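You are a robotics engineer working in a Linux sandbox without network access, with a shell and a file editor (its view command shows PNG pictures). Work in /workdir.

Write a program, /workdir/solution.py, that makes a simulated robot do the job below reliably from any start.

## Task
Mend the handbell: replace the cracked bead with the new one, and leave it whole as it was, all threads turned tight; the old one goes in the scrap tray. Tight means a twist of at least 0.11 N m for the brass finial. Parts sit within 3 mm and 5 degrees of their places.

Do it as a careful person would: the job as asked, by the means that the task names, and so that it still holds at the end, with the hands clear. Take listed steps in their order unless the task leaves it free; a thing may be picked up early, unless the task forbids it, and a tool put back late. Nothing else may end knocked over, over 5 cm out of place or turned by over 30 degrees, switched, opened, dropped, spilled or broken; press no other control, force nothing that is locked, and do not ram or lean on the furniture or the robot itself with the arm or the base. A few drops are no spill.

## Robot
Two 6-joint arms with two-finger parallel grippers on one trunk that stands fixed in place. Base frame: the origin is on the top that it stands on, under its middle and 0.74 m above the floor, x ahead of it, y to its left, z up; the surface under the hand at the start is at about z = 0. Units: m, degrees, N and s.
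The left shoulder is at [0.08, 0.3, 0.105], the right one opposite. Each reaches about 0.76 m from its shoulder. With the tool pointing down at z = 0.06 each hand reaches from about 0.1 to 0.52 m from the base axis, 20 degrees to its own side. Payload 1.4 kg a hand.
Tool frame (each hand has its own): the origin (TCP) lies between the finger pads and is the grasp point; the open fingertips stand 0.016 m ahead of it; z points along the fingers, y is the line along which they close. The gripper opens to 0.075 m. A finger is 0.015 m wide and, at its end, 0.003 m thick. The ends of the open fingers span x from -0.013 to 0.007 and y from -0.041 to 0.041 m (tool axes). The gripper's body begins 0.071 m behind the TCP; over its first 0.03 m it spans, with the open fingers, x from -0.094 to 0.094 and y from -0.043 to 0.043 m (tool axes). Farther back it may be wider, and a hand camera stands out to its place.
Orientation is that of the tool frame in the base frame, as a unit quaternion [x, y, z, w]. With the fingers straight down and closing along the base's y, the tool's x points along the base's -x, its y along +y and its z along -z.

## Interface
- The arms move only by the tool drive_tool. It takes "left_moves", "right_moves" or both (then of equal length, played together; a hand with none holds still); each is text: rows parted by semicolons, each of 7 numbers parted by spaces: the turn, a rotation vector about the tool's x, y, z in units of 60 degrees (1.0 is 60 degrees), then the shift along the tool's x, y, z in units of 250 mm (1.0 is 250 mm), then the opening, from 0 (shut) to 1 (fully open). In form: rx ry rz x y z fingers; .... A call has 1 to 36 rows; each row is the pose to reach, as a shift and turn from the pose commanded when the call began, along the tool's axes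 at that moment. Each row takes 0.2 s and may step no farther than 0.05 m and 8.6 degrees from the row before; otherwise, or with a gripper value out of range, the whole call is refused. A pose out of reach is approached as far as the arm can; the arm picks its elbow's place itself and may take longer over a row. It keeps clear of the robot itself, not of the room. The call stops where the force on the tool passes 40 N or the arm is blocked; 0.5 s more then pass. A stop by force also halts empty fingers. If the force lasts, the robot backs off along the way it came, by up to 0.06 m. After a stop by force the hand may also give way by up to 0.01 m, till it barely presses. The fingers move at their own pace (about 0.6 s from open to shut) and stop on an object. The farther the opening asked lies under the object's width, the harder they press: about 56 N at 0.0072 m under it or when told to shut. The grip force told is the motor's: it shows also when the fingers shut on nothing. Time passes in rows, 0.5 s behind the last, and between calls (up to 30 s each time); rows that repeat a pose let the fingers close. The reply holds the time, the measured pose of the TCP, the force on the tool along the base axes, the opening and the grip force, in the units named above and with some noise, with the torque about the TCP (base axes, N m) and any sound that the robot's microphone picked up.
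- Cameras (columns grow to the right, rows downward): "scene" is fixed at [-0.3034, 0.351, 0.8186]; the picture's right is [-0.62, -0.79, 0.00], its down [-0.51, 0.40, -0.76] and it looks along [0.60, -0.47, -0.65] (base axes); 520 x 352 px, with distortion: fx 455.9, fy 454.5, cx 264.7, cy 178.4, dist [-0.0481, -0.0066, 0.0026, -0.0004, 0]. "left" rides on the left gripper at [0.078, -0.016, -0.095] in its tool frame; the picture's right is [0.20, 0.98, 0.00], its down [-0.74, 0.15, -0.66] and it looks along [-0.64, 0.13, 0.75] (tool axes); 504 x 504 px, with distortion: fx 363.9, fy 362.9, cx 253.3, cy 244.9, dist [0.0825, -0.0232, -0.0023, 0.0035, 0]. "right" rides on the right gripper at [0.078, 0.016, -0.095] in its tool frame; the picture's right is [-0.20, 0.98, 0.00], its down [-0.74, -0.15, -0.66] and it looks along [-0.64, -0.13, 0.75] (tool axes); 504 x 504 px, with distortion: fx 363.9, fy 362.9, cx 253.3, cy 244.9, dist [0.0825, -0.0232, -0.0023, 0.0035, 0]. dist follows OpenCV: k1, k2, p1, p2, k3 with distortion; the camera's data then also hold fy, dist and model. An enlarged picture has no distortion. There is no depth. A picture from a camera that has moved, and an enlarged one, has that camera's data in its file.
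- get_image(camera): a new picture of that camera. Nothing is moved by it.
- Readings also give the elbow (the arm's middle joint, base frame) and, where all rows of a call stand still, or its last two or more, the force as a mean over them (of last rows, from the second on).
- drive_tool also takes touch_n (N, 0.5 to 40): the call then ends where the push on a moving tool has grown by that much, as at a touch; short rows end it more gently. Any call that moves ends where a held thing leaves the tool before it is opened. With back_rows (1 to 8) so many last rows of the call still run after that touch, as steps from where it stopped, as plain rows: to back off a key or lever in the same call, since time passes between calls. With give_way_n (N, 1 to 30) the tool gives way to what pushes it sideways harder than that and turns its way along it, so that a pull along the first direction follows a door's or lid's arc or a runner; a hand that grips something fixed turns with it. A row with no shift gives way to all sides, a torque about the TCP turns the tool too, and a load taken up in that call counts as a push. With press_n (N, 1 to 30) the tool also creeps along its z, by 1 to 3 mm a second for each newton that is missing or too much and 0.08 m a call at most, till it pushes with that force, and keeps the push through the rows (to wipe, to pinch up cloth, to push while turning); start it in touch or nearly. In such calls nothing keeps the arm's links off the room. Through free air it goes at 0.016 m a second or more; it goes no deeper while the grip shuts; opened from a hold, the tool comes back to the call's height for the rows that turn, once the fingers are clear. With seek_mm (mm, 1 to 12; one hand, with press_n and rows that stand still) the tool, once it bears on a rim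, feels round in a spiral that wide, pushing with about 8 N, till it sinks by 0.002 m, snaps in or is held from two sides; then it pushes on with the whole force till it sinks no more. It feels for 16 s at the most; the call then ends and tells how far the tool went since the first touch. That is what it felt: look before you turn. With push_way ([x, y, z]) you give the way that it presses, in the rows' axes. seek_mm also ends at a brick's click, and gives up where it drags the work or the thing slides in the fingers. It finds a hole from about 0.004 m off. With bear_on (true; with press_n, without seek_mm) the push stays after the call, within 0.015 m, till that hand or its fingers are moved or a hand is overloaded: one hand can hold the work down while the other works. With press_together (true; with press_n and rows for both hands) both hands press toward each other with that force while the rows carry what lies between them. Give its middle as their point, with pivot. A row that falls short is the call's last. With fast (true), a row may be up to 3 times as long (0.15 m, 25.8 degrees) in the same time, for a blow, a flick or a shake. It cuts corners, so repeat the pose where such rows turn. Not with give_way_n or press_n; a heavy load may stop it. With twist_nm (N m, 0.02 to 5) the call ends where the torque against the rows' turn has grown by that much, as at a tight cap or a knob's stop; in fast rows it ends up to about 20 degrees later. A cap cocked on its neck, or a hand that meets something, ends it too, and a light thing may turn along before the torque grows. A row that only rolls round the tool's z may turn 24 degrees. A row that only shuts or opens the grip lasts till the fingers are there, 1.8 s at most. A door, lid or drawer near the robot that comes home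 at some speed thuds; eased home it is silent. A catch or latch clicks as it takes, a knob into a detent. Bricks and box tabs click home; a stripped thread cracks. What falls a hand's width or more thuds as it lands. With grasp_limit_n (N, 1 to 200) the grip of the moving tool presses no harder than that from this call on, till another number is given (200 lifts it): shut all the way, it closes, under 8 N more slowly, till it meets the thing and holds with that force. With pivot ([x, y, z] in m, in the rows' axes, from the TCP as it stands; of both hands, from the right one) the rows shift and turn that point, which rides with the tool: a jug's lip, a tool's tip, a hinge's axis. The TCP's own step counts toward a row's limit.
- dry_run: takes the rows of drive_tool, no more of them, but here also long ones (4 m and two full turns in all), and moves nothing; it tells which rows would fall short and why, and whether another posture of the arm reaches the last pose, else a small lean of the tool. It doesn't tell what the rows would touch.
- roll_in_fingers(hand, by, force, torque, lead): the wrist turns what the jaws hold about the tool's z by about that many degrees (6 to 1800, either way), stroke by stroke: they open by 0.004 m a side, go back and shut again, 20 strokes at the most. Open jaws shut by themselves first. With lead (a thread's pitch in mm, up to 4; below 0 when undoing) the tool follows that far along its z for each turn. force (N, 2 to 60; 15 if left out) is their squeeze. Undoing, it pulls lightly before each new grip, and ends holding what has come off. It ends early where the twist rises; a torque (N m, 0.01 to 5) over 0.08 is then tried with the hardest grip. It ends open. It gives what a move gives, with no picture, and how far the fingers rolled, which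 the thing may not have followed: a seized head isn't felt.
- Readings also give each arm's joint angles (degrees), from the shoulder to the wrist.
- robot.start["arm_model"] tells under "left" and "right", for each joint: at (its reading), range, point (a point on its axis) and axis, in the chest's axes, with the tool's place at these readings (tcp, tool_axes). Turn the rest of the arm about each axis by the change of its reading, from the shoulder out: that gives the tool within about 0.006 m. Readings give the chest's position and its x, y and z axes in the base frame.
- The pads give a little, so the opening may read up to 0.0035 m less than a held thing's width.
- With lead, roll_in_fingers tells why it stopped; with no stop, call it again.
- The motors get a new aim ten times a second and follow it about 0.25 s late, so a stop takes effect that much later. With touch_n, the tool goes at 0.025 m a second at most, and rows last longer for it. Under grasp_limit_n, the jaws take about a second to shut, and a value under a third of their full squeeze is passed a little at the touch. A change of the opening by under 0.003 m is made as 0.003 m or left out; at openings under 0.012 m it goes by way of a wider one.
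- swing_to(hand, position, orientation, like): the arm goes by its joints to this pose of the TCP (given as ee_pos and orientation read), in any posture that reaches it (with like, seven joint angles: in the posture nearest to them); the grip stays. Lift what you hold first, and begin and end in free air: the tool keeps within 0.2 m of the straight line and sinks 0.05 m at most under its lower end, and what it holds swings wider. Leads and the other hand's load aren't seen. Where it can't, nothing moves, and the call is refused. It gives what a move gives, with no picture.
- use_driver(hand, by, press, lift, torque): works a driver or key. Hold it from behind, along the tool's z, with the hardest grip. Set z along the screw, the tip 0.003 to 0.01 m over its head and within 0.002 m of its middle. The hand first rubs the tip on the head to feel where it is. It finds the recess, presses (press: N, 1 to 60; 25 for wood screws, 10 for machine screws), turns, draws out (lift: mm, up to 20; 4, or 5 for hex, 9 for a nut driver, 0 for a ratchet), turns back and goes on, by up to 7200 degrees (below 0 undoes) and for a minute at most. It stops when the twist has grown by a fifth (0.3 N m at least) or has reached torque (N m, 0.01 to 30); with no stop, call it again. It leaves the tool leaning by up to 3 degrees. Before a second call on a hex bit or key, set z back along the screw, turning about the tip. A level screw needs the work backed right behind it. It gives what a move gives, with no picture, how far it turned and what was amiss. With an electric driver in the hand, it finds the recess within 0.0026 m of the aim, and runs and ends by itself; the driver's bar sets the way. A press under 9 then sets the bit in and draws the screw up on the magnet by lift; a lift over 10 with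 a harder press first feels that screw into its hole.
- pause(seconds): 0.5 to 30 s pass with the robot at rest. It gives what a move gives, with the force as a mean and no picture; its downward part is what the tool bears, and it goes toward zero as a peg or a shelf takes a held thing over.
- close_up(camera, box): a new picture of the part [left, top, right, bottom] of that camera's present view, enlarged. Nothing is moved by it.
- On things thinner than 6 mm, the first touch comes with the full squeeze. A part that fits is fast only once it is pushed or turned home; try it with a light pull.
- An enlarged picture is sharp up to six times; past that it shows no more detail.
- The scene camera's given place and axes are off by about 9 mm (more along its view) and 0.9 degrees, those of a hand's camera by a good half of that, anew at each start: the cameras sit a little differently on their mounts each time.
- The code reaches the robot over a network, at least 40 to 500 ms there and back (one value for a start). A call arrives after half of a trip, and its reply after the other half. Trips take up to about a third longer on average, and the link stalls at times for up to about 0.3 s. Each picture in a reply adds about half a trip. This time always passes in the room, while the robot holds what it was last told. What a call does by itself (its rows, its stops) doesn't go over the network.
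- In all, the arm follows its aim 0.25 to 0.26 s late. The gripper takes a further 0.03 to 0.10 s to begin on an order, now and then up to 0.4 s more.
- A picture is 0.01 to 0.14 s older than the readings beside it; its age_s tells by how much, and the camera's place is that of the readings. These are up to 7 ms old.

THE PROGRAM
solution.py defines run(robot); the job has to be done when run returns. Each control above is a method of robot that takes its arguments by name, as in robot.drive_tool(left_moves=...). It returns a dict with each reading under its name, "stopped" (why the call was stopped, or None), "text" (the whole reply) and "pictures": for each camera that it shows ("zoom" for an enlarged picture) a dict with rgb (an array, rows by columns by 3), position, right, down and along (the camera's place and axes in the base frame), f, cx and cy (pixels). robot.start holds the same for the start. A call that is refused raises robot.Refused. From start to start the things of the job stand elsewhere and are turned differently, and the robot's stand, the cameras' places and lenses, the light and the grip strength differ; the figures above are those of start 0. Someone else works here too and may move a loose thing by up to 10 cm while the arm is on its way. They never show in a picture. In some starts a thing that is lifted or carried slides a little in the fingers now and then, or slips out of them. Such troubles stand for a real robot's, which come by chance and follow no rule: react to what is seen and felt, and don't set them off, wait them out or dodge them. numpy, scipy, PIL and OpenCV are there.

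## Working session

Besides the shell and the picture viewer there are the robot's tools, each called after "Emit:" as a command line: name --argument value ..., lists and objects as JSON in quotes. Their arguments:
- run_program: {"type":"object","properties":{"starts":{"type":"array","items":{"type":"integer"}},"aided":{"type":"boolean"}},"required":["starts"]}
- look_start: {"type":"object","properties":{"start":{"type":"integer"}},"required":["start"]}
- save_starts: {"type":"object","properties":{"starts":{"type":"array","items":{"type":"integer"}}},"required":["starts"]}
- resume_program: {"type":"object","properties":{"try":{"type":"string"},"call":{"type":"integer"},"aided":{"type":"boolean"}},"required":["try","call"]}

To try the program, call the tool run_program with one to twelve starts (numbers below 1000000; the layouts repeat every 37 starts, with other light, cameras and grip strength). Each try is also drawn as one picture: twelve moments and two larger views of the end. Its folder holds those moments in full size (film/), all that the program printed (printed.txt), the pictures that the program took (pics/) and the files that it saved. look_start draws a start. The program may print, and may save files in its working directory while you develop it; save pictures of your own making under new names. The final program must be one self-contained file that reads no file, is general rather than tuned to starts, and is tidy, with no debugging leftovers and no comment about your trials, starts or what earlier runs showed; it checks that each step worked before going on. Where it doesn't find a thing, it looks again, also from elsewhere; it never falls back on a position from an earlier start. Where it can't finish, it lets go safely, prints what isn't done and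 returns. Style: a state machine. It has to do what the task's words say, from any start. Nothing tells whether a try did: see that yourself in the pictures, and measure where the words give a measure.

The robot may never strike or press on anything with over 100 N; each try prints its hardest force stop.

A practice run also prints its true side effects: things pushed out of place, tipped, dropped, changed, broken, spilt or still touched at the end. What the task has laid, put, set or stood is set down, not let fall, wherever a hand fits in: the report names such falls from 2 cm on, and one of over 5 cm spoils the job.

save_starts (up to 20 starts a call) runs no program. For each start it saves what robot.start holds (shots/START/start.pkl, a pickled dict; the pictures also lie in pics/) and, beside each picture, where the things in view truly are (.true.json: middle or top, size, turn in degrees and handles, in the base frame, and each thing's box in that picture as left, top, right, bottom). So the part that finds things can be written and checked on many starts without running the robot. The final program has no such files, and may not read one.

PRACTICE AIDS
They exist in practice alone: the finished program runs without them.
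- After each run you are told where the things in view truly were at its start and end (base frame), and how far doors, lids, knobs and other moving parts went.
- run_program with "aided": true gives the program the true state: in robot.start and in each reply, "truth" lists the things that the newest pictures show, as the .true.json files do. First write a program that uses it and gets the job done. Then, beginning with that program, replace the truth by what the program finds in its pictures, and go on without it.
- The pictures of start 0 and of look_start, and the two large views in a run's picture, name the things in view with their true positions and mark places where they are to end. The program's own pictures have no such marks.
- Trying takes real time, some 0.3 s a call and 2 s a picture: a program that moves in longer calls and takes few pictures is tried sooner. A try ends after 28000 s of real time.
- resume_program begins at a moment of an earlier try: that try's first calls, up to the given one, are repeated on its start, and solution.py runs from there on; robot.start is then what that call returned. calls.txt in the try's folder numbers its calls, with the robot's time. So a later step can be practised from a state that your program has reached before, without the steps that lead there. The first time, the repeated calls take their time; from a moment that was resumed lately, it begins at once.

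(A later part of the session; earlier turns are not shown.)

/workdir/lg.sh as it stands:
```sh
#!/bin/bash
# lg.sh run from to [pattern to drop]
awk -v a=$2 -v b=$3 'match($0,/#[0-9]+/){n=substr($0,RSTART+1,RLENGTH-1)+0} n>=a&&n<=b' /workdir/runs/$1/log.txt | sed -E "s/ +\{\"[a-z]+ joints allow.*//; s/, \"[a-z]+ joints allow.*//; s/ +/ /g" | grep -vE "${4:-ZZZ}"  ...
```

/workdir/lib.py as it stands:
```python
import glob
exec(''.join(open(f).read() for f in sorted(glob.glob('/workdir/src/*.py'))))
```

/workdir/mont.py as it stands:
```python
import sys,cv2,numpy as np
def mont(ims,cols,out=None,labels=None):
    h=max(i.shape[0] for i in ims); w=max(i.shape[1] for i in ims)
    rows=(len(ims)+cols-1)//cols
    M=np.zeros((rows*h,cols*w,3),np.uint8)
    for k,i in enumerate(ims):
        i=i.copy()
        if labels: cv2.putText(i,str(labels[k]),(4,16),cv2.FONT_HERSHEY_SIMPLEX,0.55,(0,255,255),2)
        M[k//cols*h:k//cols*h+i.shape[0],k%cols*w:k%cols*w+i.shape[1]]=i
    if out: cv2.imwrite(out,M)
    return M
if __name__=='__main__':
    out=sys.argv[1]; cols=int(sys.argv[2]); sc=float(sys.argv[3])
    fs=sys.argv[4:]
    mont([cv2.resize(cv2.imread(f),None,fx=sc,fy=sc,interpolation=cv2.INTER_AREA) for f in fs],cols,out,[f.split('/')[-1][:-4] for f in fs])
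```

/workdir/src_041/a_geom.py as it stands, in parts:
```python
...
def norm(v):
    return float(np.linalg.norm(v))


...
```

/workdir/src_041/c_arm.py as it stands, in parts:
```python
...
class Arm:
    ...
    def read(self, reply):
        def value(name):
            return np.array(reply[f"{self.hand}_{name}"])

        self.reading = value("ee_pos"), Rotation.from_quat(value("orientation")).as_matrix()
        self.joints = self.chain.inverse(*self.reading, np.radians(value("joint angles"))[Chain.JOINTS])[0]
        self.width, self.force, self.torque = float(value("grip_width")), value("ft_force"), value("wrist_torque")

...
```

```bash
cd /workdir && ls runs/042_start27/pics | grep png | tr '\n' ' ' | cut -c1-2500; echo; W=170 ./lg.sh 042_start27 0 260 "drive|dry" | cut -c1-150 | grep -vE "fit " | head -70
```

```text
000_left.png 000_right.png 000_scene.png 010_scene.png 014_right.png 015_zoom.png 019_zoom.png 020_zoom.png 025_zoom.png 026_zoom.png 031_zoom.png 032_zoom.png 037_zoom.png 038_zoom.png 042_zoom.png 043_zoom.png 048_scene.png 051_scene.png 055_right.png 059_scene.png 069_zoom.png 073_zoom.png 075_zoom.png 080_zoom.png 087_zoom.png 093_zoom.png 098_zoom.png 103_zoom.png 109_zoom.png 114_zoom.png 119_zoom.png 121_zoom.png 123_zoom.png 129_zoom.png 135_zoom.png 140_zoom.png 146_zoom.png 151_zoom.png 155_zoom.png 160_zoom.png 166_zoom.png 171_zoom.png 175_zoom.png 180_zoom.png 186_zoom.png 190_zoom.png 195_zoom.png 197_zoom.png 199_zoom.png 205_zoom.png 210_zoom.png 213_zoom.png 219_zoom.png 230_zoom.png 231_zoom.png 236_zoom.png 237_zoom.png 242_zoom.png 244_zoom.png 246_zoom.png 258_zoom.png 259_zoom.png 264_zoom.png 265_zoom.png 270_zoom.png 272_zoom.png 274_zoom.png 276_zoom.png 285_zoom.png 286_zoom.png 290_zoom.png 292_zoom.png 294_zoom.png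 297_zoom.png 310_zoom.png 311_zoom.png 316_zoom.png 317_zoom.png 321_zoom.png 324_zoom.png 336_zoom.png 337_zoom.png 342_zoom.png 343_zoom.png 347_zoom.png 349_zoom.png 362_zoom.png 363_zoom.png 368_zoom.png 369_zoom.png 374_zoom.png 376_zoom.png 378_zoom.png 385_right.png 386_zoom.png 390_right.png 397_right.png 404_zoom.png 405_zoom.png 409_scene.png 412_right.png 415_zoom.png 416_scene.png 419_right.png 420_scene.png 423_right.png 424_scene.png 427_right.png 428_scene.png 431_scene.png 434_right.png 437_zoom.png 438_scene.png 441_right.png 442_scene.png 445_right.png 446_scene.png 449_right.png 450_scene.png 453_scene.png 456_right.png 459_zoom.png 460_scene.png 463_right.png 464_scene.png 467_right.png 468_scene.png 471_right.png 472_scene.png 475_scene.png 478_right.png 481_zoom.png 482_scene.png 485_right.png 486_scene.png 489_right.png 490_scene.png 493_right.png 494_scene.png 497_scene.png 500_right.png 503_zoom.png 504_scene.png 507_right.png 508_scene.png 511_right.png 512_scene.png 515_right.png 516_scene.png 519_scene.png 522_right.png 525_zoom.png 526_scene.png 529_right.png 530_scene.png 533_right.png 534_scene.png 537_right.png 538_scene.png 541_scene.png 544_right.png 547_zoom.png 548_scene.png 551_right.png 552_scene.png 555_right.png 556_scene.png 559_right.png 560_scene.png 563_scene.png 566_right.png 569_zoom.png 570_scene.png 573_right.png 574_scene.png 577_right.png 578_scene.png 581_right.png 582_scene.png 585_scene.png 588_right.png 591_zoom.png 592_scene.png 595_right.png 596_scene.png 599_rig

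== #0 retract t=0 held=None stack=6
== #6 find_bell t=10 held=None stack=6
== #13 calibrate t=16 held=None stack=6
 errors [ 0.1 0. -1.1 0.4 2.4 -3.4 0.1 0.2 1. ] [ 5.7 -1.2 -5.8] [ 1. 0.1 -0.1] 6 3 [ 104.4 -135.5 0. ] err[ 1.4 -2.5 0. ] tilt 0 yaw -97.0 finial z 0
== #38 survey t=49 held=None stack=6
 tray [309.1 71.3 0. ] [290. 60. 12.] bead [ 140.4 -213.5 0. ] [ 131. -212. 12.]
== #50 unscrew t=67 held=None stack=6
 bell [ 104.9 -136. 0.3] err[ 1.9 -3. 0.3] tilt 0 yaw -97.0 finial z 0.158 yaw -97.0
 bell [ 106.8 -137.2 -0.2] err[ 3.8 -4.2 -0.2] tilt 0 yaw -97.0 finial z 0.158 yaw -97.0
 bell [ 106.1 -136.8 -0.2] err[ 3.1 -3.8 -0.2] tilt 0 yaw -97.0 finial z 0.158 yaw -97.0
 twists 89 0.09 [0.05] grip 52.2
 bell [ 106.6 -137.3 -0.1] err[ 3.6 -4.3 -0.1] tilt 0 yaw -97.0 finial z 0.158 yaw -8.0
 twists 88 0.09 [0.09] grip 52.0
 bell [ 106.5 -137.4 -0.3] err[ 3.5 -4.4 -0.3] tilt 0 yaw -97.0 finial z 0.158 yaw 80.0
 twists 88 0.09 [0.04] grip 52.2
 bell [ 106.9 -136.9 -0.3] err[ 3.9 -3.9 -0.3] tilt 0 yaw -97.0 finial z 0.159 yaw 169.0
 twists 88 0.09 [0.08] grip 52.1
 bell [ 107.1 -137.4 -0.3] err[ 4.1 -4.4 -0.3] tilt 0 yaw -97.0 finial z 0.159 yaw -101.0
 twists 88 0.09 [0.05] grip 51.6
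 bell [ 106.8 -137.1 -0.2] err[ 3.8 -4.1 -0.2] tilt 0 yaw -97.0 finial z 0.159 yaw -11.0
 twists 88 0.09 [0.02] grip 52.1
 bell [ 107.1 -137.4 -0.4] err[ 4.1 -3.4 -0.4] tilt 0 yaw -97.0 finial z 0.159 yaw 79.0
 twists 88 0.09 [0.06] grip 51.7
 bell [ 107.7 -138.3 -0.2] err[ 3.7 -4.3 -0.2] tilt 0 yaw -97.0 finial z 0.159 yaw 168.0
 twists 89 0.09 [0.09] grip 52.0
 bell [ 107.7 -138.5 -0.3] err[ 3.7 -4.5 -0.3] tilt 0 yaw -97.0 finial z 0.16 yaw -102.0
 bell [ 106.9 -138.3 -0.3] err[ 2.9 -4.3 -0.3] tilt 0 yaw -97.0 finial z 0.16 yaw -102.0
 bell [ 106.7 -137.7 -0.2] err[ 2.7 -3.7 -0.2] tilt 0 yaw -97.0 finial z 0.16 yaw -102.0
 twists 88 0.09 [0.09] grip 51.8
 bell [ 107.8 -138.3 -0.2] err[ 3.8 -4.3 -0.2] tilt 0 yaw -97.0 finial z 0.16 yaw -12.0
 twists 88 0.09 [0.1] grip 51.7
 bell [ 108. -138.6 -0.3] err[ 4. -4.6 -0.3] tilt 0 yaw -97.0 finial z 0.16 yaw 78.0
 twists 88 0.09 [0.04] grip 52.2
 bell [ 108.3 -138. -0.2] err[ 4.3 -4. -0.2] tilt 0 yaw -97.0 finial z 0.16 yaw 168.0
 twists 89 0.09 [0.04] grip 52.4
 bell [ 107.9 -138.4 -0.2] err[ 3.9 -4.4 -0.2] tilt 0 yaw -97.0 finial z 0.16 yaw -103.0
 twists 89 0.09 [0.09] grip 52.4
 bell [ 108. -138.3 -0.1] err[ 4. -4.3 -0.1] tilt 0 yaw -97.0 finial z 0.161 yaw -12.0
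 twists 88 0.09 [0.1] grip 52.2
 bell [ 108.5 -138.1 -0.1] err[ 4.5 -4.1 -0.1] tilt 0 yaw -97.0 finial z 0.161 yaw 78.0
 twists 88 0.09 [0.08] grip 51.8
 bell [ 109.6 -140.2 -0. ] err[ 3.6 -4.2 -0. ] tilt 0 yaw -98.0 finial z 0.161 yaw 168.0
 twists 88 0.09 [0.1] grip 51.6
 bell [ 109.4 -140.4 -0.1] err[ 3.4 -4.4 -0.1] tilt 0 yaw -97.0 finial z 0.161 yaw -103.0
 twists 88 0.09 [0.07] grip 51.7
 bell [ 110.3 -140.4 -0.2] err[ 4.3 -4.4 -0.2] tilt 0 yaw -98.0 finial z 0.161 yaw -13.0
 twists 88 0.09 [0.11] grip 51.4
 bell [ 109.7 -140.4 -0.1] err[ 3.7 -4.4 -0.1] tilt 0 yaw -97.0 finial z 0.162 yaw 76.0
 twists 88 0.09 [0.08] grip 51.9
 bell [ 110.3 -140.4 -0.2] err[ 4.3 -4.4 -0.2] tilt 0 yaw -98.0 finial z 0.162 yaw 166.0
 twists 88 0.09 [0.1] grip 51.6
 bell [ 110.3 -140.1 0. ] err[ 4.3 -4.1 0. ] tilt 0 yaw -98.0 finial z 0.162 yaw -104.0
 twists 88 0.09 [0.06] grip 51.7
 bell [ 110.1 -140.2 -0.2] err[ 4.1 -4.2 -0.2] tilt 0 yaw -98.0 finial z 0.162 yaw -14.0
 twists 89 0.09 [0.07] grip 51.9
 bell [ 110.3 -140.3 -0.1] err[ 3.3 -4.3 -0.1] tilt 0 yaw -98.0 finial z 0.162 yaw 77.0
 bell [ 110.1 -139.9 -0.1] err[ 3.1 -3.9 -0.1] tilt 0 yaw -98.0 finial z 0.162 yaw 77.0
 bell [ 109.7 -140. -0.1] err[ 2.7 -4. -0.1] tilt 0 yaw -98.0 finial z 0.162 yaw 77.0
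 twists 78 0.09 [0.06] grip 52.0
 bell [ 110.2 -140.4 -0.1] err[ 3.2 -4.4 -0.1] tilt 0 yaw -97.0 finial z 0.163 yaw 157.0
 twists 78 0.09 [0.09] grip 52.4
 comes off False [ 110.2 -140.4 -0.1] err[ 3.2 -4.4 -0.1] tilt 0 yaw -99.0 finial z 0.163 yaw -125.0
 bell [ 110.2 -140.1 -0.1] err[ 4.2 -4.1 -0.1] tilt 0 yaw -99.0 finial z 0.163 yaw -125.0
 twists 78 0.09 [0.09] grip 51.7
 comes off True [ 110.2 -140.1 -0.1] err[ 3.2 -4.1 -0.1] tilt 0 yaw -99.0 finial z 0.176 yaw -46.0
== #186 park t=357 held=finial stack=5
 held finial [ 1.6 0.1 17.4] pitch 11 roll -0 err[ 0.8 -4.5 -2.8] tilt 1 yaw -97.0
 errors [ 0.1 0.1 -1. 0.5 2.4 -3.4 0.1 0.2 1. ] [ 5.7 -1.2 -5.8] [ 1. 0.1 -0.1]
 part finial [ 213.2 -116.2 -0. ] err[ 0.2 -4.2 -0. ] tilt 0 yaw -97.0
== #203 take_off t=369 held=None stack=5
```

```bash
cd /workdir && python mont.py v/m.png 3 1 runs/042_start28/fit_0488.jpg runs/042_start28/fit_0489.jpg runs/042_start28/fit_0493.jpg runs/042_start28/fit_0502.jpg runs/042_start27/fit_0364.jpg runs/042_start27/fit_0374.jpg
```

```text
(no output)
```

View /workdir/v/m.png

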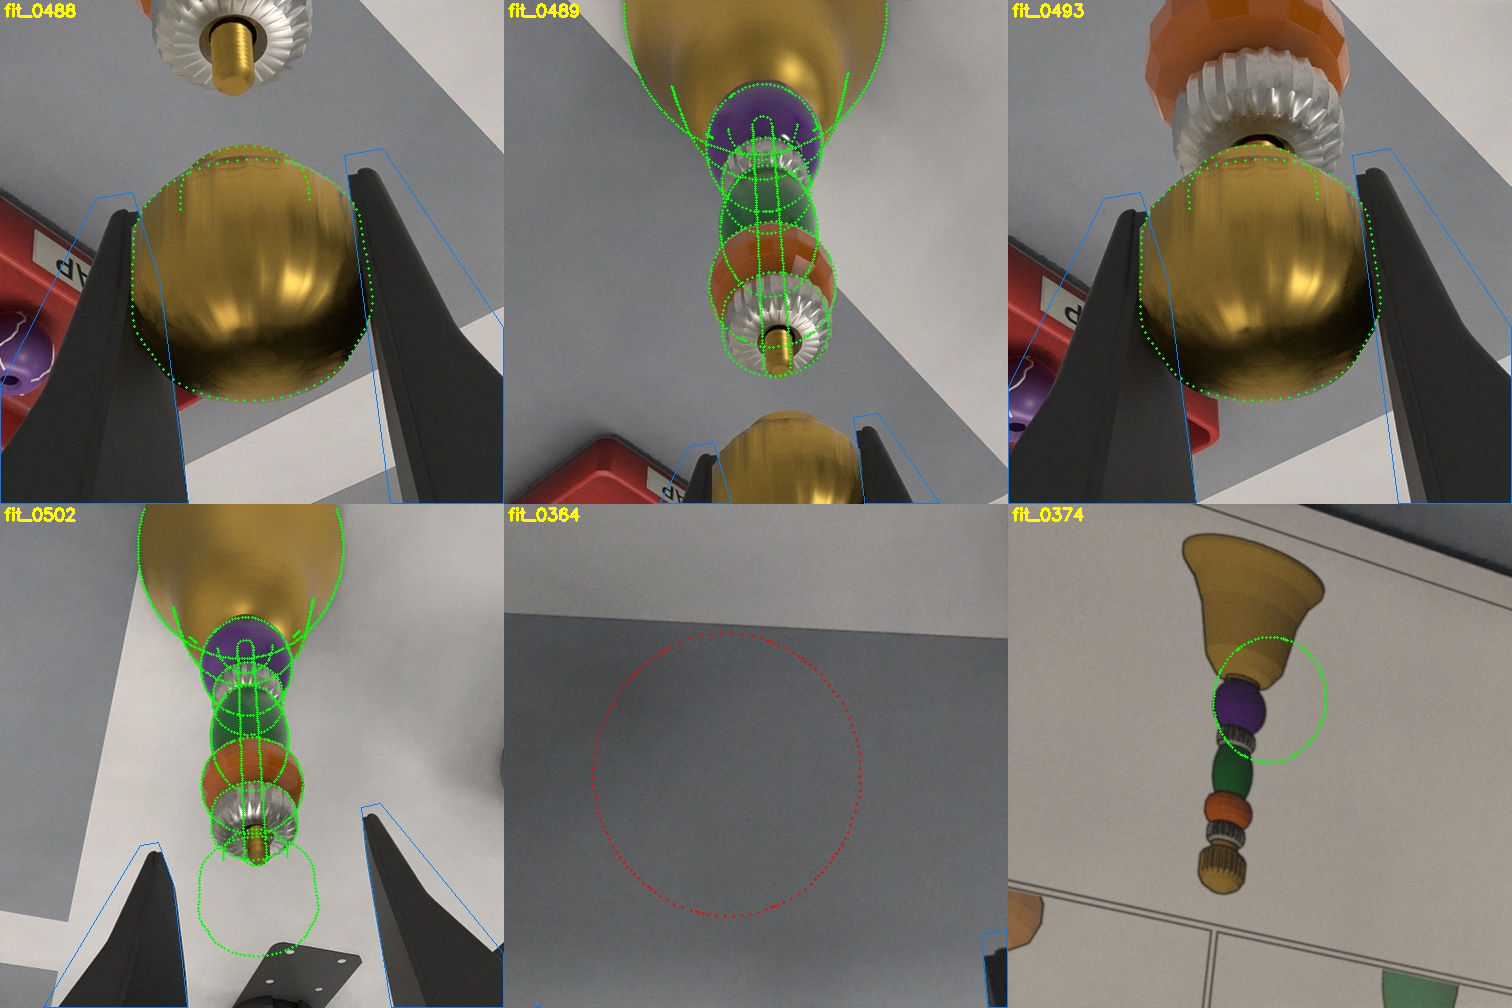

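```bash
cd /workdir && P=runs/042_start27/pics; python mont.py v/m.png 3 1 $P/409_scene.png $P/412_right.png $P/416_scene.png $P/419_right.png $P/423_right.png $P/427_right.png
```

```text
(no output)
```

View /workdir/v/m.png

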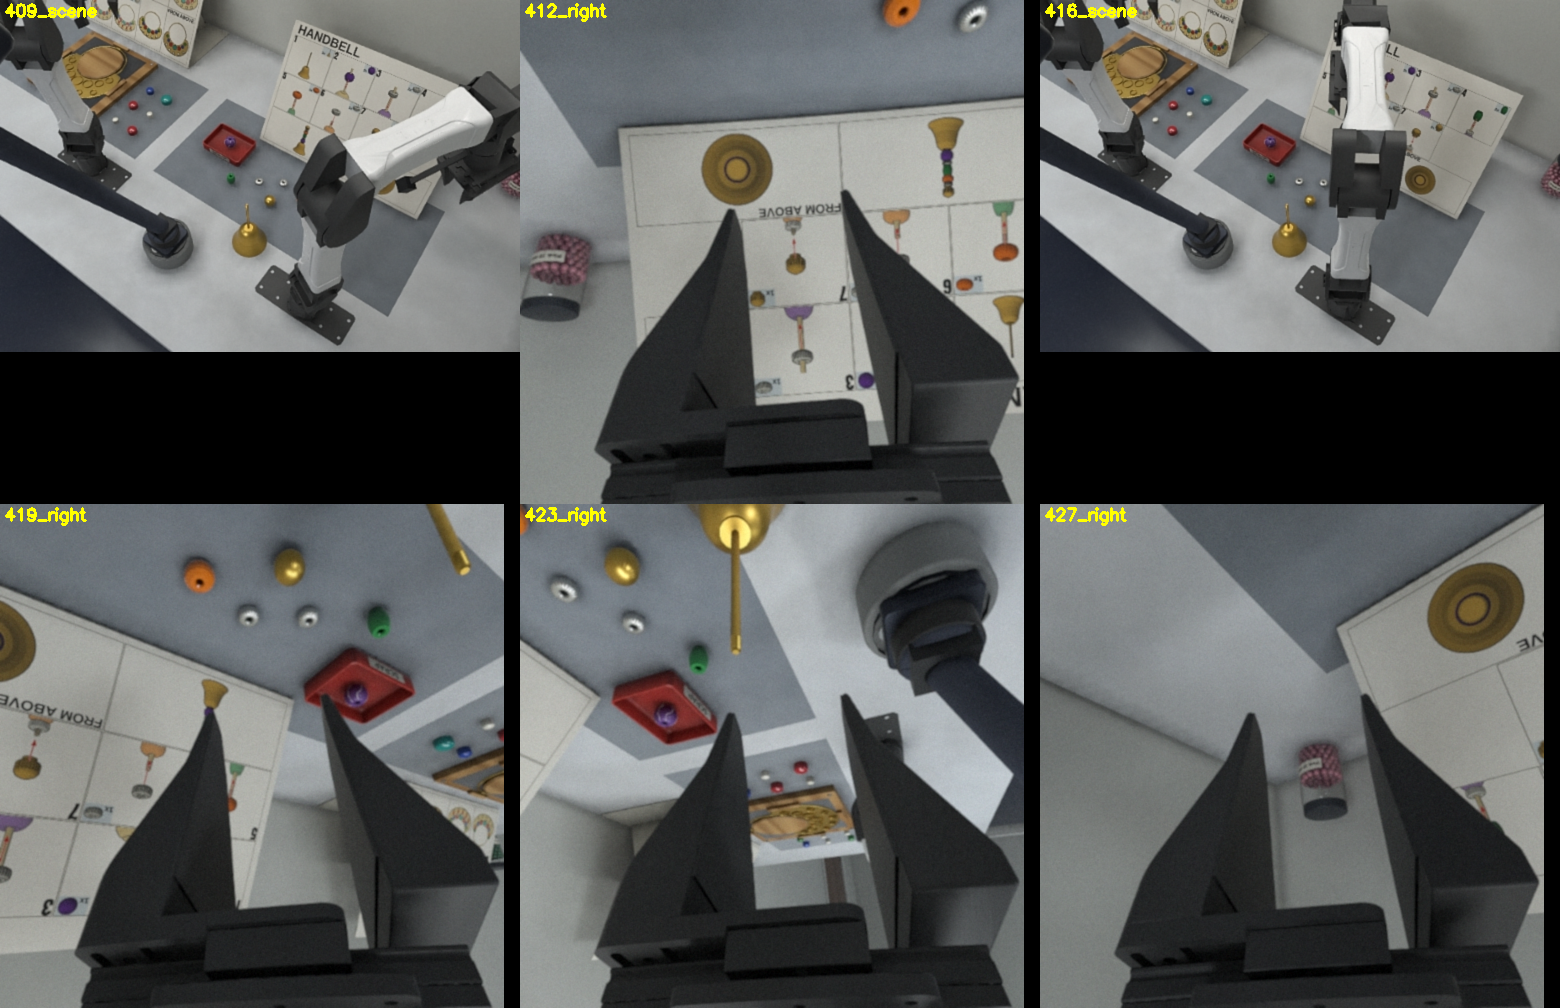

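```bash
cd /workdir && cat > u19.py <<'E'
import re,sys,glob,numpy as np
np.set_printoptions(precision=1,suppress=True)
def vec(s): return np.array([float(x) for x in re.findall(r'-?\d+\.?\d*',s)])
allr=[]
for d in [x for a in sys.argv[1:] for x in sorted(glob.glob(f'runs/{a}*'))]:
    L=open(d+'/log.txt').read().split('\n'); out=[]; state='';held=None;hand='r'
    for l in L:
        m=re.search(r'drive (\w) ',l)
        if m: hand=m.group(1)
        if l.startswith('=='): state=l.split()[2]; held=None; done=False
        if state=='thread' and not done:
            m=re.match(r'\s+held (.*?) \[(.*?)\].*err\[(.*?)\]',l)
            if m and held is None: held=(m.group(1),vec(m.group(3)))
            m=re.match(r'\s+bell \[(.*?)\] err\[(.*?)\]',l)
            if m and held:
                b=vec(m.group(1)); e=held[1]-vec(m.group(2)); base=np.array([80,-300 if hand=='r' else 300,0]); o=b-base;o[2]=0;o/=np.linalg.norm(o)
                r=np.array([e@o,np.cross(o,e)[2],e[2]]); out.append(f'{held[0][:7]}{r}'); allr.append(r); done=True
    print(d[5:],' '.join(out))
allr=np.array(allr);print(allr.mean(0),allr.std(0))
E
python u19.py 042 039; grep -h errors runs/042_start28/log.txt; grep -h errors runs/042_start32/log.txt
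```

```text
042_start0 new bea[ 0.1  1.2 -0.8] lower s[ 2.5  0.3 -1.8] green b[ 2.4  0.1 -1.8] orange [ 0.1  0.8 -0.6] upper s[ 0.4  0.5 -1. ] finial[-0.1 -0.3  0.2]
042_start1 new bea[ 2.6 -0.1 -0.6] lower s[ 1.5 -0.7 -0.9] green b[ 1.9 -0.1 -1.4] orange [-0.2  0.1  0.1] upper s[ 0.1 -0.1  0.5] finial[ 1.6 -1.5 -1.2]
042_start27 
042_start28 new bea[-1.5  0.4  1.7] lower s[-0.8 -0.   0.7] green b[ 0.   0.  -0.1] orange [-1.5 -0.4  0.5] upper s[ 2.1 -0.9 -1. ] finial[ 2.6 -0.5 -1.3]
042_start31 new bea[ 2.3  0.2 -1.2] lower s[ 1.7 -0.1 -1.4] green b[ 0.2  0.6 -0.9] orange [ 0.6  0.6 -1. ] upper s[ 0.1 -0.5 -0.3] finial[ 0.9  1.  -0.5]
042_start32 new bea[ 0.5 -1.2 -0.3] lower s[ 0.7 -0.2 -0.4] green b[ 3.   0.3 -2.2] green b[ 2.   0.7 -1. ] orange [ 2.1 -0.2 -2. ] upper s[ 0.9  0.1 -0.5] finial[ 1.2 -0.2 -1.3]
039_start0 
039_start10 new bea[ 1.3  0.4 -0.2] lower s[0.4 0.1 0.1] green b[ 1.1  0.3 -0.2] orange [0.1 0.6 0.3] upper s[-0.5  1.3  0.9] finial[-0.5  0.6  0.3]
039_start27 new bea[-0.9  0.8  1.2] lower s[-3.8  0.9  3.3] green b[-1.9  0.9  1.8] orange [-3.   0.   2.3] upper s[-3.   0.8  2.6]
039_start31 
[ 0.5  0.2 -0.2] [1.6 0.6 1.2]
   errors [ 0.1  0.4 -2.3 -3.3  0.4  0.8  0.1  0.2  0.2] [ 1.5 -4.2 -0.4] [ 0.3 -0.  -0. ] 7 3 [212.9 -19.8   0. ] err[20.9  3.2  0. ] tilt 0 yaw -64.0 finial z 0.158 yaw -64.0
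   errors [ 0.1  0.4 -2.3 -3.3  0.4  0.8  0.1  0.2  0.2] [ 1.5 -4.2 -0.4] [ 0.3 -0.  -0. ]
   errors [ 0.2  0.4 -2.7 -3.3  0.4  0.8  0.1  0.3  0.2] [ 1.4 -4.2 -0.5] [ 0.3  0.  -0. ]
   errors [ 0.2  0.4 -2.7 -3.3  0.4  0.8  0.1  0.3  0.2] [ 1.4 -4.2 -0.5] [ 0.3  0.  -0. ]
   errors [ 0.2  0.3 -2.8 -3.4  0.4  0.8  0.1  0.3  0.1] [ 1.4 -4.2 -0.5] [ 0.3  0.  -0. ]
   errors [ 0.2  0.3 -2.8 -3.4  0.4  0.8  0.1  0.3  0.1] [ 1.4 -4.2 -0.5] [ 0.3  0.  -0. ]
   errors [-0.   1.1 -1.4  1.8  1.7  2.1 -0.1  0.2  0.2] [-2.2 -1.5  4. ] [0.1 0.3 0. ] 9 4 [274.   64.9   0. ] err[-3.   0.9  0. ] tilt 0 yaw -82.0 finial z 0.158 yaw -82.0
   errors [-0.   1.  -1.4  1.8  1.7  2.1 -0.1  0.2  0.2] [-2.2 -1.5  4. ] [0.1 0.3 0. ]
   errors [-0.   1.  -1.8  1.8  1.7  2.1 -0.1  0.3  0.2] [-2.3 -1.5  3.9] [0.1 0.3 0. ]
   errors [-0.   1.  -2.3  1.8  1.7  2.2 -0.1  0.4  0.2] [-2.3 -1.6  3.9] [0.1 0.3 0. ]
   errors [-0.   0.9 -2.8  1.7  1.7  2.1 -0.1  0.5  0.2] [-2.3 -1.5  3.9] [0.1 0.3 0. ]
   errors [-0.   0.8 -3.   1.7  1.7  2.1 -0.1  0.6  0.2] [-2.3 -1.5  3.9] [0.1 0.3 0. ]
```

```bash
cd /workdir && for r in 042_start0 042_start32; do echo $r; W=130 ./lg.sh $r 100 500 "drive|dry|errors|twists" | awk '/^==/{s=$3} s=="park"||s=="fetch"||s=="thread"||s=="take_off"' | grep -vE "x[2-8] " | sed -E 's/ tilt.*//; s/ n[0-9]+ share.*//; s/ t=.*held=/ /; s/ pitch.*err/ err/' | awk '/^==/{printf "\n%s %s %s:", $2,$3,$4; next} /fit/{if(s!="")next} {printf " |%s",$0}' | sed -E 's/ +/ /g; s/\|  ?#[0-9]+ fit [a-z]+x1/ f/g; s/axis\[[^]]*\]//g; s/(held|part) [a-z ]+ \[/\1[/g' | cut -c1-420; echo; done
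```

```text
042_start0

#183 park finial:  f d[-0.2 -0.2 -0.7]  | held[ 4.2 0.1 18.1] err[8.8 1.1 0.1]  f d[ 0.3 -0. 0.7]   f d[ 0.6 -0.2 -0. ]  | part[212.6 -8.3 -0. ] err[ 9.6 2.7 -0. ]
#200 take_off None: | bell [244.8 -85.3 -0. ] err[ 9.8 -1.3 -0. ] | bell [244.5 -85.2 0.3] err[ 9.5 -1.2 0.3] | bell [245. -84.4 0.1] err[10. -0.4 0.1]
#210 park upper:  f d[-0.1 -0.3 -1.8]  | held[ 4.4 0. 19.7] err[8.5 1.7 1.3]  f d[ 0.6 -0.2 2.6]   f d[1.3 0.7 0.1]  | part[168.3 -52.1 0.1] err[9.3 3.9 0.1]
#227 take_off None: | bell [245.4 -85.8 0.2] err[ 9.4 -2.8 0.2] | bell [244.7 -85.6 -0.2] err[ 8.7 -2.6 -0.2]
#235 park orange:  f d[-0.1 0.1 0.9]  | held[ 4.4 0.1 18.1] err[9. 0.5 1.8]  f d[-0.5 0.2 2.6]   f d[0.2 1. 0. ]  | #252 anyhow d[-0.3 -0.7 0.8] | part[156.8 14.5 0.8] err[7.8 2.5 0.3]
#252 take_off None: | bell [246.2 -85. -0.1] err[10.2 -3. -0.1] | bell [244.8 -84.7 -0.2] err[ 8.8 -2.7 -0.2]
#260 park green:  f d[-0.1 0.3 0.5]  | held[ 2.4 0.1 16.8] err[7.8 1.7 1.5]  f d[-1.2 0.3 2.3]   f d[-0.7 1.9 0.2]  | part[110.5 -18.7 0.2] err[ 8.5 4.3 -0.3]
#277 take_off None: | bell [244.5 -82.9 -0. ] err[ 8.5 -1.9 -0. ] | bell [244.4 -83.8 -0.2] err[ 8.4 -2.8 -0.2]
#285 park lower:  f d[-0.1 0.2 0.5]  | held[ 1.7 0.2 17.6] err[ 7.1 -0.3 2.2]  f d[ 0.7 -0.2 2.9]   f d[1.2 0.8 0.1]  | part[121.9 -83.1 0.1] err[6.9 2.9 0.1]
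#302 take_off None: | bell [245.1 -81.8 -0.3] err[ 8.1 -3.8 -0.3] | bell [244.4 -82. -1.4] err[ 7.4 -4. -1.4]
#326 fetch None:  f d[-2.5 2.3 0.1]  | part[ 246.6 -170.2 0.1] err[ 5.6 -2.2 0.1]  f d[2.1 1.5 0.6]  | part[ 248.7 -168.7 0.6] err[ 7.7 -0.7 0.6]  f d[-0.1 0.2 -0.3]  | held[ 5.7 0.2 21.6] err[ 8. -2.2 -0.5]
#336 thread new:  f d[-0.1 0.1 -0. ]  | held[ 5.8 0.4 21.6] err[ 7.4 -3. -0.6] | bell [247.3 -78.8 0.2] err[ 8.3 -3.8 0.2]  f d[ 0. -0. 0.]  | held[ 5.8 0.4 21.6] err[ 7.6 -2.6 -0.5]  f d[-0.8 0.1 -0.9] 
#351 fetch None:  f d[-0.2 -1.2 0.1]  | part[121.6 -84.2 0.1] err[6.6 1.8 0.1]  f d[1.1 1.3 0.4]  | part[122.7 -82.9 0.4] err[7.7 3.1 0.4]  f d[0.3 1.1 0.3]  | part[123. -81.8 0.3] err[8. 4.2 0.3]  f d[0.3 0. 0.2]  | part[123.3 -81.8 0.2] err[8.3 4.2 0.2]  f d[ 0.1 -0.1 0.1]  | held[-4.5 -0.1 21.4] err[7.8 3.4 0.5]
#366 thread lower:  f d[-0.1 0. 0.1]  | held[-4.5 0. 21.3] err[10.3 -1.7 -1.9] | bell [247. -79.9 -0.1] err[ 9. -3.9 -0.1]  f d[-0.1 -0. 0.1]  | held[-4.4 0.1 21.2] err[ 9. -1.9 -1.4]  f d[-0.3 0.3 0. ] 
#379 fetch None:  f d[ 0.7 -2.5 0.2]  | part[111.2 -21.2 0.2] err[ 9.2 1.8 -0.3]  f d[-1.1 2.5 0.8]  | part[110.1 -18.7 0.8] err[8.1 4.3 0.3]  f d[-0.5 0.6 0.5]  | part[109.6 -18.1 0.5] err[7.6 4.9 0. ]  f d[ 0.1 -0.1 0.4]  | part[109.7 -18.2 0.4] err[ 7.7 4.8 -0.1]  f d[ 0. -0.1 0.1]  | held[ 0.6 -0.1 19.8] err[8.9 3.2 0.9]
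#393 thread green:  f d[-0.1 -0.1 0. ]  | held[ 0.7 -0.1 19.7] err[10.2 -1.6 -1.7] | bell [246.8 -80.6 0.1] err[ 8.8 -3.6 0.1]  f d[-0.1 0. 0.1]  | held[ 0.8 0. 19.6] err[ 9.8 -1.8 -2.2]  f d[-0.9 0.5 -0.8] 
#408 fetch None:  f d[ 0.7 -1.8 0.1]  | #412 anyhow d[-0.2 -0.3 0.7] | part[157.4 12.5 0.8] err[8.4 0.5 0.3]  f d[0.1 2. 0.5]  | part[157.4 14.5 0.5] err[8.4 2.5 0. ]  f d[-1. 0.2 0.1]  | part[156.4 14.7 0.1] err[ 7.4 2.7 -0.4]  f d[-0.5 0. 0.1]  | part[156. 14.8 0.1] err[ 7. 2.8 -0.4]  f d[-0.1 0. 0.5]  | held[ 1.7 0.1 18.6] err[7.2 2. 1.1]
#422 thread orange:  f d[-0.1 -0.1 0. ]  | held[ 1.8 0.2 18.5] err[ 8.1 -2.5 -0.9] | bell [245.7 -81.1 -0.3] err[ 8.7 -3.1 -0.3]  f d[-0.1 0.1 0.1]  | held[ 1.8 0.3 18.5] err[ 8.2 -2.7 -0.7]  f d[ 0.8 -0.8 0.2] 
#435 fetch None:  f d[-1.5 -2.6 0.1]  | part[166.8 -54.6 0.1] err[7.8 1.4 0.1]  f d[0.1 1.4 0.3]  | part[166.9 -53.2 0.3] err[7.9 2.8 0.3]  f d[0.3 0.5 0.2]  | part[167.2 -52.7 0.2] err[8.2 3.3 0.2]  f d[-0.5 0.1 0.1]  | part[166.8 -52.6 0.1] err[7.8 3.4 0.1]  f d[ 0. -0.1 0.1]  | held[-1.7 -0.1 19.8] err[8. 0.6 0.6]
#449 thread upper:  f d[-0.1 0. 0.1]  | held[-1.7 0.1 19.8] err[ 8.7 -2.4 -1.2] | bell [245.9 -82. -0.2] err[ 8.9 -3. -0.2]  f d[-0.1 -0. 0.1]  | held[-1.7 0.1 19.7] err[ 9.3 -2.8 -0.4]  f d[-0.1 0.4 0.7] 
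#463 fetch None:  f d[-0.7 -2.6 -0.1]  | part[211.8 -10.9 -0.1] err[ 8.8 0.1 -0.1]  f d[1. 0.5 0.1]  | part[212.9 -10.4 0.1] err[9.9 0.6 0.1]  f d[-0.9 1.2 0. ]  | part[212. -9.2 0. ] err[9. 1.8 0. ]  f d[-0.2 -0.2 -0.9]  | held[ 2.6 0.1 19.3] err[8.7 1.2 0.2]
#475 thread finial:  f d[-0. 0. 0.1]  | held[ 2.6 0.1 19.2] err[ 8.8 -2.6 -0.1] | bell [245.6 -81.3 -0.3] err[ 8.6 -2.3 -0.3]  f d[-0.1 -0. -0.1]  | held[ 2.7 0.2 19.3] err[ 9.3 -2.6 -0.1]

042_start32

#167 park finial:  f d[0.1 0.4 0.1]  | held[ 1.8 0.3 18. ] err[-3.7 -2.4 0.1]  f d[-1. -0.5 1. ]   f d[-0.9 -0.4 0. ]  | part[196.6 17.3 0. ] err[-4.4 -3.7 0. ]
#184 take_off None: | bell [270.1 67.8 0.2] err[-2.9 0.8 0.2] | bell [270.4 68.2 0.1] err[-2.6 1.2 0.1]
#192 park upper:  f d[0. 0.1 0.2]  | held[ 2.8 0.1 16.2] err[-5.9 -1.3 0.5]  f d[1.6 1.2 2. ]   f d[2.2 0.8 0.1]  | part[179.8 75.3 0.1] err[-4.2 -0.7 0.1]
#209 take_off None: | bell [271.3 68.9 0.1] err[-1.7 1.9 0.1] | bell [269.2 68.1 -0.3] err[-3.8 1.1 -0.3] | bell [269.3 67. -0.3] err[-3.7 0. -0.3]
#219 park orange:  f d[ 0. -0. 0.4]  | held[ 2.7 -0. 17.9] err[-4.3 -1.3 1.6]  f d[-0.3 0. 2.5]   f d[ 0.3 -1.2 0.2]  | part[138.5 40.8 0.2] err[-5.5 -3.2 -0.3]
#236 take_off None: | bell [269.8 67.3 -0.1] err[-4.2 1.3 -0.1] | bell [270.2 68.3 -0.7] err[-3.8 2.3 -0.7]
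#244 park green:  f d[-0. -0.2 0.5]  | held[ 5. -0. 17.9] err[-4.8 -1.1 2.8]  f d[-0.3 -0.1 2.4]   f d[ 0.8 -1.7 0.2]  | part[142.9 -21.3 0.2] err[-5.1 -3.3 -0.3]
#261 take_off None: | bell [271.8 68.2 0. ] err[-3.2 3.2 0. ] | bell [269.8 67.6 -0.4] err[-5.2 2.6 -0.4]
#270 park lower:  f d[-0.1 -0.1 0.3]  | held[ 1.6 -0.1 17.4] err[-7.1 1.7 -0. ]  f d[-0.2 -0.2 1.2]   f d[-0.1 -0.4 0.1]  | part[185.7 132. 0.1] err[-7.3 1. 0.1]
#288 take_off None: | bell [271.9 67.5 -0.4] err[-5.1 4.5 -0.4] | bell [271.1 66.4 -1.2] err[-5.9 3.4 -1.2] | bell [270.7 65.5 -1.2] err[-6.3 2.5 -1.2] | bell [270.6 65.7 -1.4] err[-6.4 2.7 -1.4]
#319 fetch None:  f d[-1.1 -1.2 0.2]  | #323 anyhow d[-1. 1.6 1.9] | part[264.1 -87.7 0.2] err[-3.9 -0.7 0.2]  f d[-1.2 -2. 0.1]  | #325 anyhow d[-0.6 1.7 1.5] | part[262.3 -88. 1.6] err[-5.7 -1. 1.6]  f d[ 0. -0.3 1.3]  | held[ 4.4 -0.1 18.5] err[-6.8 -0.1 4. ]
#328 thread new:  f d[-0.1 -0.1 -0. ]  | held[ 4.5 -0.2 18.5] err[-3.7 2.4 -0. ] | bell [274.9 65.6 0.3] err[-3.1 3.6 0.3]  f d[-0. -0.1 0. ]  | held[ 4.4 -0.3 18.5] err[-3. 2.7 -0.6]  f d[-0.8 -0.8 -0.1] 
#341 fetch None:  f d[0.4 0. 0.1]  | part[186.1 132. 0.1] err[-6.9 1. 0.1]  f d[ 0.1 -0.9 0.3]  | part[186.3 131.1 0.3] err[-6.7 0.1 0.3]  f d[ 0.2 -0.1 0.1]  | part[186.5 130.9 0.1] err[-6.5 -0.1 0.1]  f d[0.3 0.4 0. ]  | part[186.8 131.4 0. ] err[-6.2 0.4 0. ]  f d[ 0. -0. 0.3]  | held[ 0.2 0.1 18.6] err[-6.6 0. 0.3]
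#356 thread lower:  f d[0.1 0. 0.1]  | held[ 0.1 0.1 18.6] err[-3.7 3.2 -0.3] | bell [275. 66.8 0.1] err[-4. 3.8 0.1]  f d[-0.1 -0. -0.1]  | held[ 0.2 0. 18.6] err[-3.6 3.5 -0.9]  f d[-0.5 -0.3 -0.7] 
#369 fetch None:  f d[0.9 1.2 0.2]  | part[143.8 -20.1 0.2] err[-4.2 -2.1 -0.3]  f d[ 0.6 -1.5 0.7]  | part[144.4 -21.6 0.7] err[-3.6 -3.6 0.2]  f d[-0.5 -1.2 0.6]  | part[143.9 -22.8 0.6] err[-4.1 -4.8 0.1]  f d[-0.7 -0.8 0.5]  | #379 anyhow d[-0.5 0.9 0.6] | part[142.8 -22.7 1.1] err[-5.2 -4.7 0.6]  f d[0.3 0.3 0.3]  | held[ 1.1 0.5 20.1] err[-4.5 -3.3 0.9]
#383 thread green:  f d[-0.2 0.1 0.1]  | held[ 1.2 0.4 19.9] err[-1.8 1. -2. ] | bell [274.1 68.1 0.2] err[-3.9 3.1 0.2]  f d[-0.1 0.1 0.1]  | held[ 1.3 0.4 19.7] err[-2.6 1.4 -2.8]  f d[-0.1 0.1 0.1]  | held[ 1.5 0.4 19.6] err[-2.1 0.6 -1.8] |!! trouble the green bead does not go on the rod
#396 thread green:  f d[-0.1 0.1 0.1]  | held[ 1.6 0.3 19.5] err[-1.9 1.8 -0.7] | bell [274.3 67.9 0.3] err[-3.7 2.9 0.3]  f d[-0.1 0.1 0.1]  | held[ 1.6 0.3 19.4] err[-2.9 0.8 -2.2]  f d[ 0.1 -0.2 0.4] 
#411 fetch None:  f d[0.5 2.4 0.2]  | part[139. 43.3 0.2] err[-5. -0.7 -0.3]  f d[-0.5 -0.9 0.3]  | part[138.5 42.4 0.3] err[-5.5 -1.6 -0.2]  f d[-0.2 -1.2 0.4]  | part[138.2 41.2 0.4] err[-5.8 -2.8 -0.1]  f d[-0.5 0.1 0.1]  | part[137.7 41.3 0.1] err[-6.3 -2.7 -0.4]  f d[0.2 0.1 0.7]  | held[-1.9 0.2 20.2] err[-5.6 -1.5 0.6]
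#425 thread orange:  f d[-0. 0.1 0. ]  | held[-1.8 0.3 20.2] err[-1.7 1.8 -1.9] | bell [275.1 68.5 0.1] err[-2.9 3.5 0.1]  f d[-0.1 -0. 0. ]  | held[-1.8 0.2 20.1] err[-3.1 1.7 -1.2]  f d[-0.9 -1.1 -0. ] 
#439 fetch None:  f d[-2. 1.9 0.1]  | part[177.7 77.2 0.1] err[-6.3 1.2 0.1]  f d[ 0.5 -1. 0.3]  | part[178.2 76.2 0.3] err[-5.8 0.2 0.3]  f d[ 0. -0.7 0.2]  | part[178.2 75.6 0.2] err[-5.8 -0.4 0.2]  f d[-0.4 0. 0.1]  | part[177.8 75.6 0.1] err[-6.2 -0.4 0.1]  f d[0.1 0.1 0.1]  | held[-2.2 0.1 19.9] err[-5.2 -0.1 0.1]
#454 thread upper:  f d[-0. -0. 0.1]  | held[-2.3 0.1 19.9] err[-2.6 3.2 -0.5] | bell [274.7 68.8 0. ] err[-3.3 3.8 0. ]  f d[-0. 0.1 -0. ]  | held[-2.2 0.1 19.8] err[-3. 2.9 -1.1]  f d[-0.5 -0.9 0.6] 
#468 fetch None:  f d[1.1 3. 0. ]  | part[197.7 20.3 0. ] err[-3.3 -0.7 0. ]  f d[-0.3 -1.4 0.2]  | part[197.4 18.9 0.2] err[-3.6 -2.1 0.2]  f d[-0.2 -0.7 0.2]  | part[197.3 18.2 0.2] err[-3.7 -2.8 0.2]  f d[-0.7 -0.7 0.1]  | part[196.6 17.5 0.1] err[-4.4 -3.5 0.1]  f d[ 0.2 0.4 -0.2]  | held[ 0.9 0.4 19.7] err[-4.6 -3.3 -0.5]
#482 thread finial:  f d[0. 0.1 0.2]  | held[ 0.9 0.5 19.5] err[-2.1 1.3 -1.5] | bell [275.3 67.4 -0.2] err[-2.7 2.4 -0.2]  f d[-0.1 0. 0.3]  | held[ 0.9 0.4 19.2] err[-3.2 1. -0.6]
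```

```bash
cd /workdir && cat u4.py lib.py | head -70; ls runs | tail -20
```

```text
import lib, pickle, sys, types, os
from lib import *
from u2 import load
def views(run):
    F=pickle.load(open(f'{run}/fits.pkl','rb'))
    if F and 'mask' not in F[0]:
        F=load(run)
        for f in F: f['hidden']=finger_mask(f['view'],types.SimpleNamespace(pose=f['pose'],width=f['w']))
        return F
    for f in F:
        im=cv2.imread(f"{run}/raw_{f['n']:04d}.png")[...,::-1]/0.85-1
        v=View(dict(rgb=im,f=f['f'],cx=f['centre'][0],cy=f['centre'][1],position=f['pos'],right=f['R'][:,0],down=f['R'][:,1],along=f['R'][:,2]),np.ones(3))
        v.joints=f['joints']; f['view']=v; f['hidden']=cv2.imdecode(f['mask'],0)
    return F
def load_job(path):
    class U(pickle.Unpickler):
        def persistent_load(s,i): return None if i=='robot' else getattr(lib,i)
    return U(open(path,'rb')).load()
def kind(o,c):
    h=round((o[-1,1]-o[0,1])*1000)
    return {62:'BODY',92:'ROD',10:'FLUTED',25:'BARREL',15:'FACETED'}.get(h) or ('BALL' if c=='purple' else 'KNOB')
if __name__=='__main__':
  PR={k:getattr(lib,k).copy() for k in 'BODY ROD BALL FLUTED BARREL FACETED KNOB'.split()}
  sets=[]
  for runs,ck in [(['026_start3','024_start3'],'024_start3/ck_0300_fetch.pkl'),(['027_start1','024_start1'],'024_start1/ck_0257_fetch.pkl')]:
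    arm=load_job('runs/'+ck).arm; V=[]
    for r in runs:
        for f in views('runs/'+r):
            if not f['ok']: continue
            if r[:3]=='024':
                if f['state']=='calibrate': f['stand']='first'
                elif f['state']=='take_off' and len(f['shapes'])>1: f['stand']='s%d'%len(f['shapes'])
                else: continue
            f['kinds']=[(kind(o,c),0.0 if kind(o,c)=='ROD' else o[0,1],c) for o,c in f['shapes']]
            f['cam']=(f['R'].T@(f['foot']-f['pos']),f['R'].T@f['axis']); V.append(f)
    sets.append((arm,V,{}))
  idx={}
  for k,o in PR.items():
    for i in range(1,len(o)-1):
        m=len(o)-1-i if k in('BALL','FLUTED','BARREL','FACETED') else i
        idx[k,i]=idx.setdefault((k,min(i,m)),len(set(idx.values())))
  NP=len(set(idx.values()))+1
  for it in range(5):
    rows=[]; col=NP; stats={}
    for arm,V,places in sets:
        e0=col; col+=15; sc={}
        rows.append(({e0+i:np.eye(15)[i]/ERROR_RANGE for i in range(15)},-(arm.errors-USUAL_ERRORS)/ERROR_RANGE)); arm.col=e0; arm.sc=sc
        if arm.fingertips and 'free' not in sys.argv:
            m=arm.fingertip_misses(arm.errors); rows.append(({e0+i:(arm.fingertip_misses(arm.errors+1e-6*np.eye(15)[i])-m)/1e-6 for i in range(15)},-m))
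        for f in V:
            v=arm.place(f['view']); shapes=[(PR[k]+[0,z],c) for k,z,c in f['kinds']]
            foot,axis=v.pos+v.R@f['cam'][0],v.R@f['cam'][1]; f['col']=None
            if it==0:
                s=fit(v,shapes,foot,UP,prior(0.01,0.002),0.7*DEG,3*MM,f['hidden'])
                if s is None or s.share<0.5: f['bad']=1; continue
                foot,axis=s.foot,s.axis; f['cam']=(v.R.T@(foot-v.pos),v.R.T@axis)
            if f.get('bad'): continue
            if norm(flat(foot)-places.setdefault(f['stand'],flat(foot)))>0.012: f['stand']+='x'; places.setdefault(f['stand'],flat(foot))
            P,N,off,cl,outer=find_edges(v,shapes,foot,axis,0.5*MM,f['hidden'],False)
            P,N,off,outer=P[cl],N[cl],off[cl],outer[cl]; u=v.pixel(P); lean=across(axis); d=lambda m:((v.pixel(P+1e-5*m)-u)*N).sum(1)/1e-5
            scale=v.f/np.linalg.norm(P-v.pos,axis=1); fine=np.maximum(0.5,0.2*MM*scale); w=np.sqrt(0.1)/fine/(1+(off/fine/(1.5+3*(it<2)))**2)
            z=(P-foot)@axis; rad=P-foot-z[:,None]*axis; r=np.linalg.norm(rad,axis=1); dr=d(unit(rad))
            blk={col+i:d(np.eye(3)[i]+0*P)*w for i in range(3)}; blk.update({col+3+i:d(np.cross(np.cross(axis,lean[:,i]),P-foot))*w for i in range(2)})
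            for j in range(len(P)):
                if not outer[j]: blk.setdefault(NP-1,np.zeros(len(P)))[j]=dr[j]*w[j]; continue
                best=None
                for k,z0,c in f['kinds']:
                    o=PR[k][1:-1]+[0,z0]; a,e=o[:-1],np.diff(o,axis=0); t=np.clip(((np.array([r[j],z[j]])-a)*e).sum(1)/(e*e).sum(1),0,1); dd=np.linalg.norm(a+t[:,None]*e-[r[j],z[j]],axis=1); i=dd.argmin()
                    if best is None or dd[i]<best[0]: best=(dd[i],k,i+1,t[i])
                _,k,i,t=best; stats.setdefault(k,[]).append(off[j]/scale[j]*1000)
032_start3
033_start3
034_start3
035_start11
035_start36
036_start11
037_start11
038_start11
039_start0
039_start10
039_start27
039_start31
040_start10
041_start27
042_start0
042_start1
042_start27
042_start28
042_start31
042_start32
```

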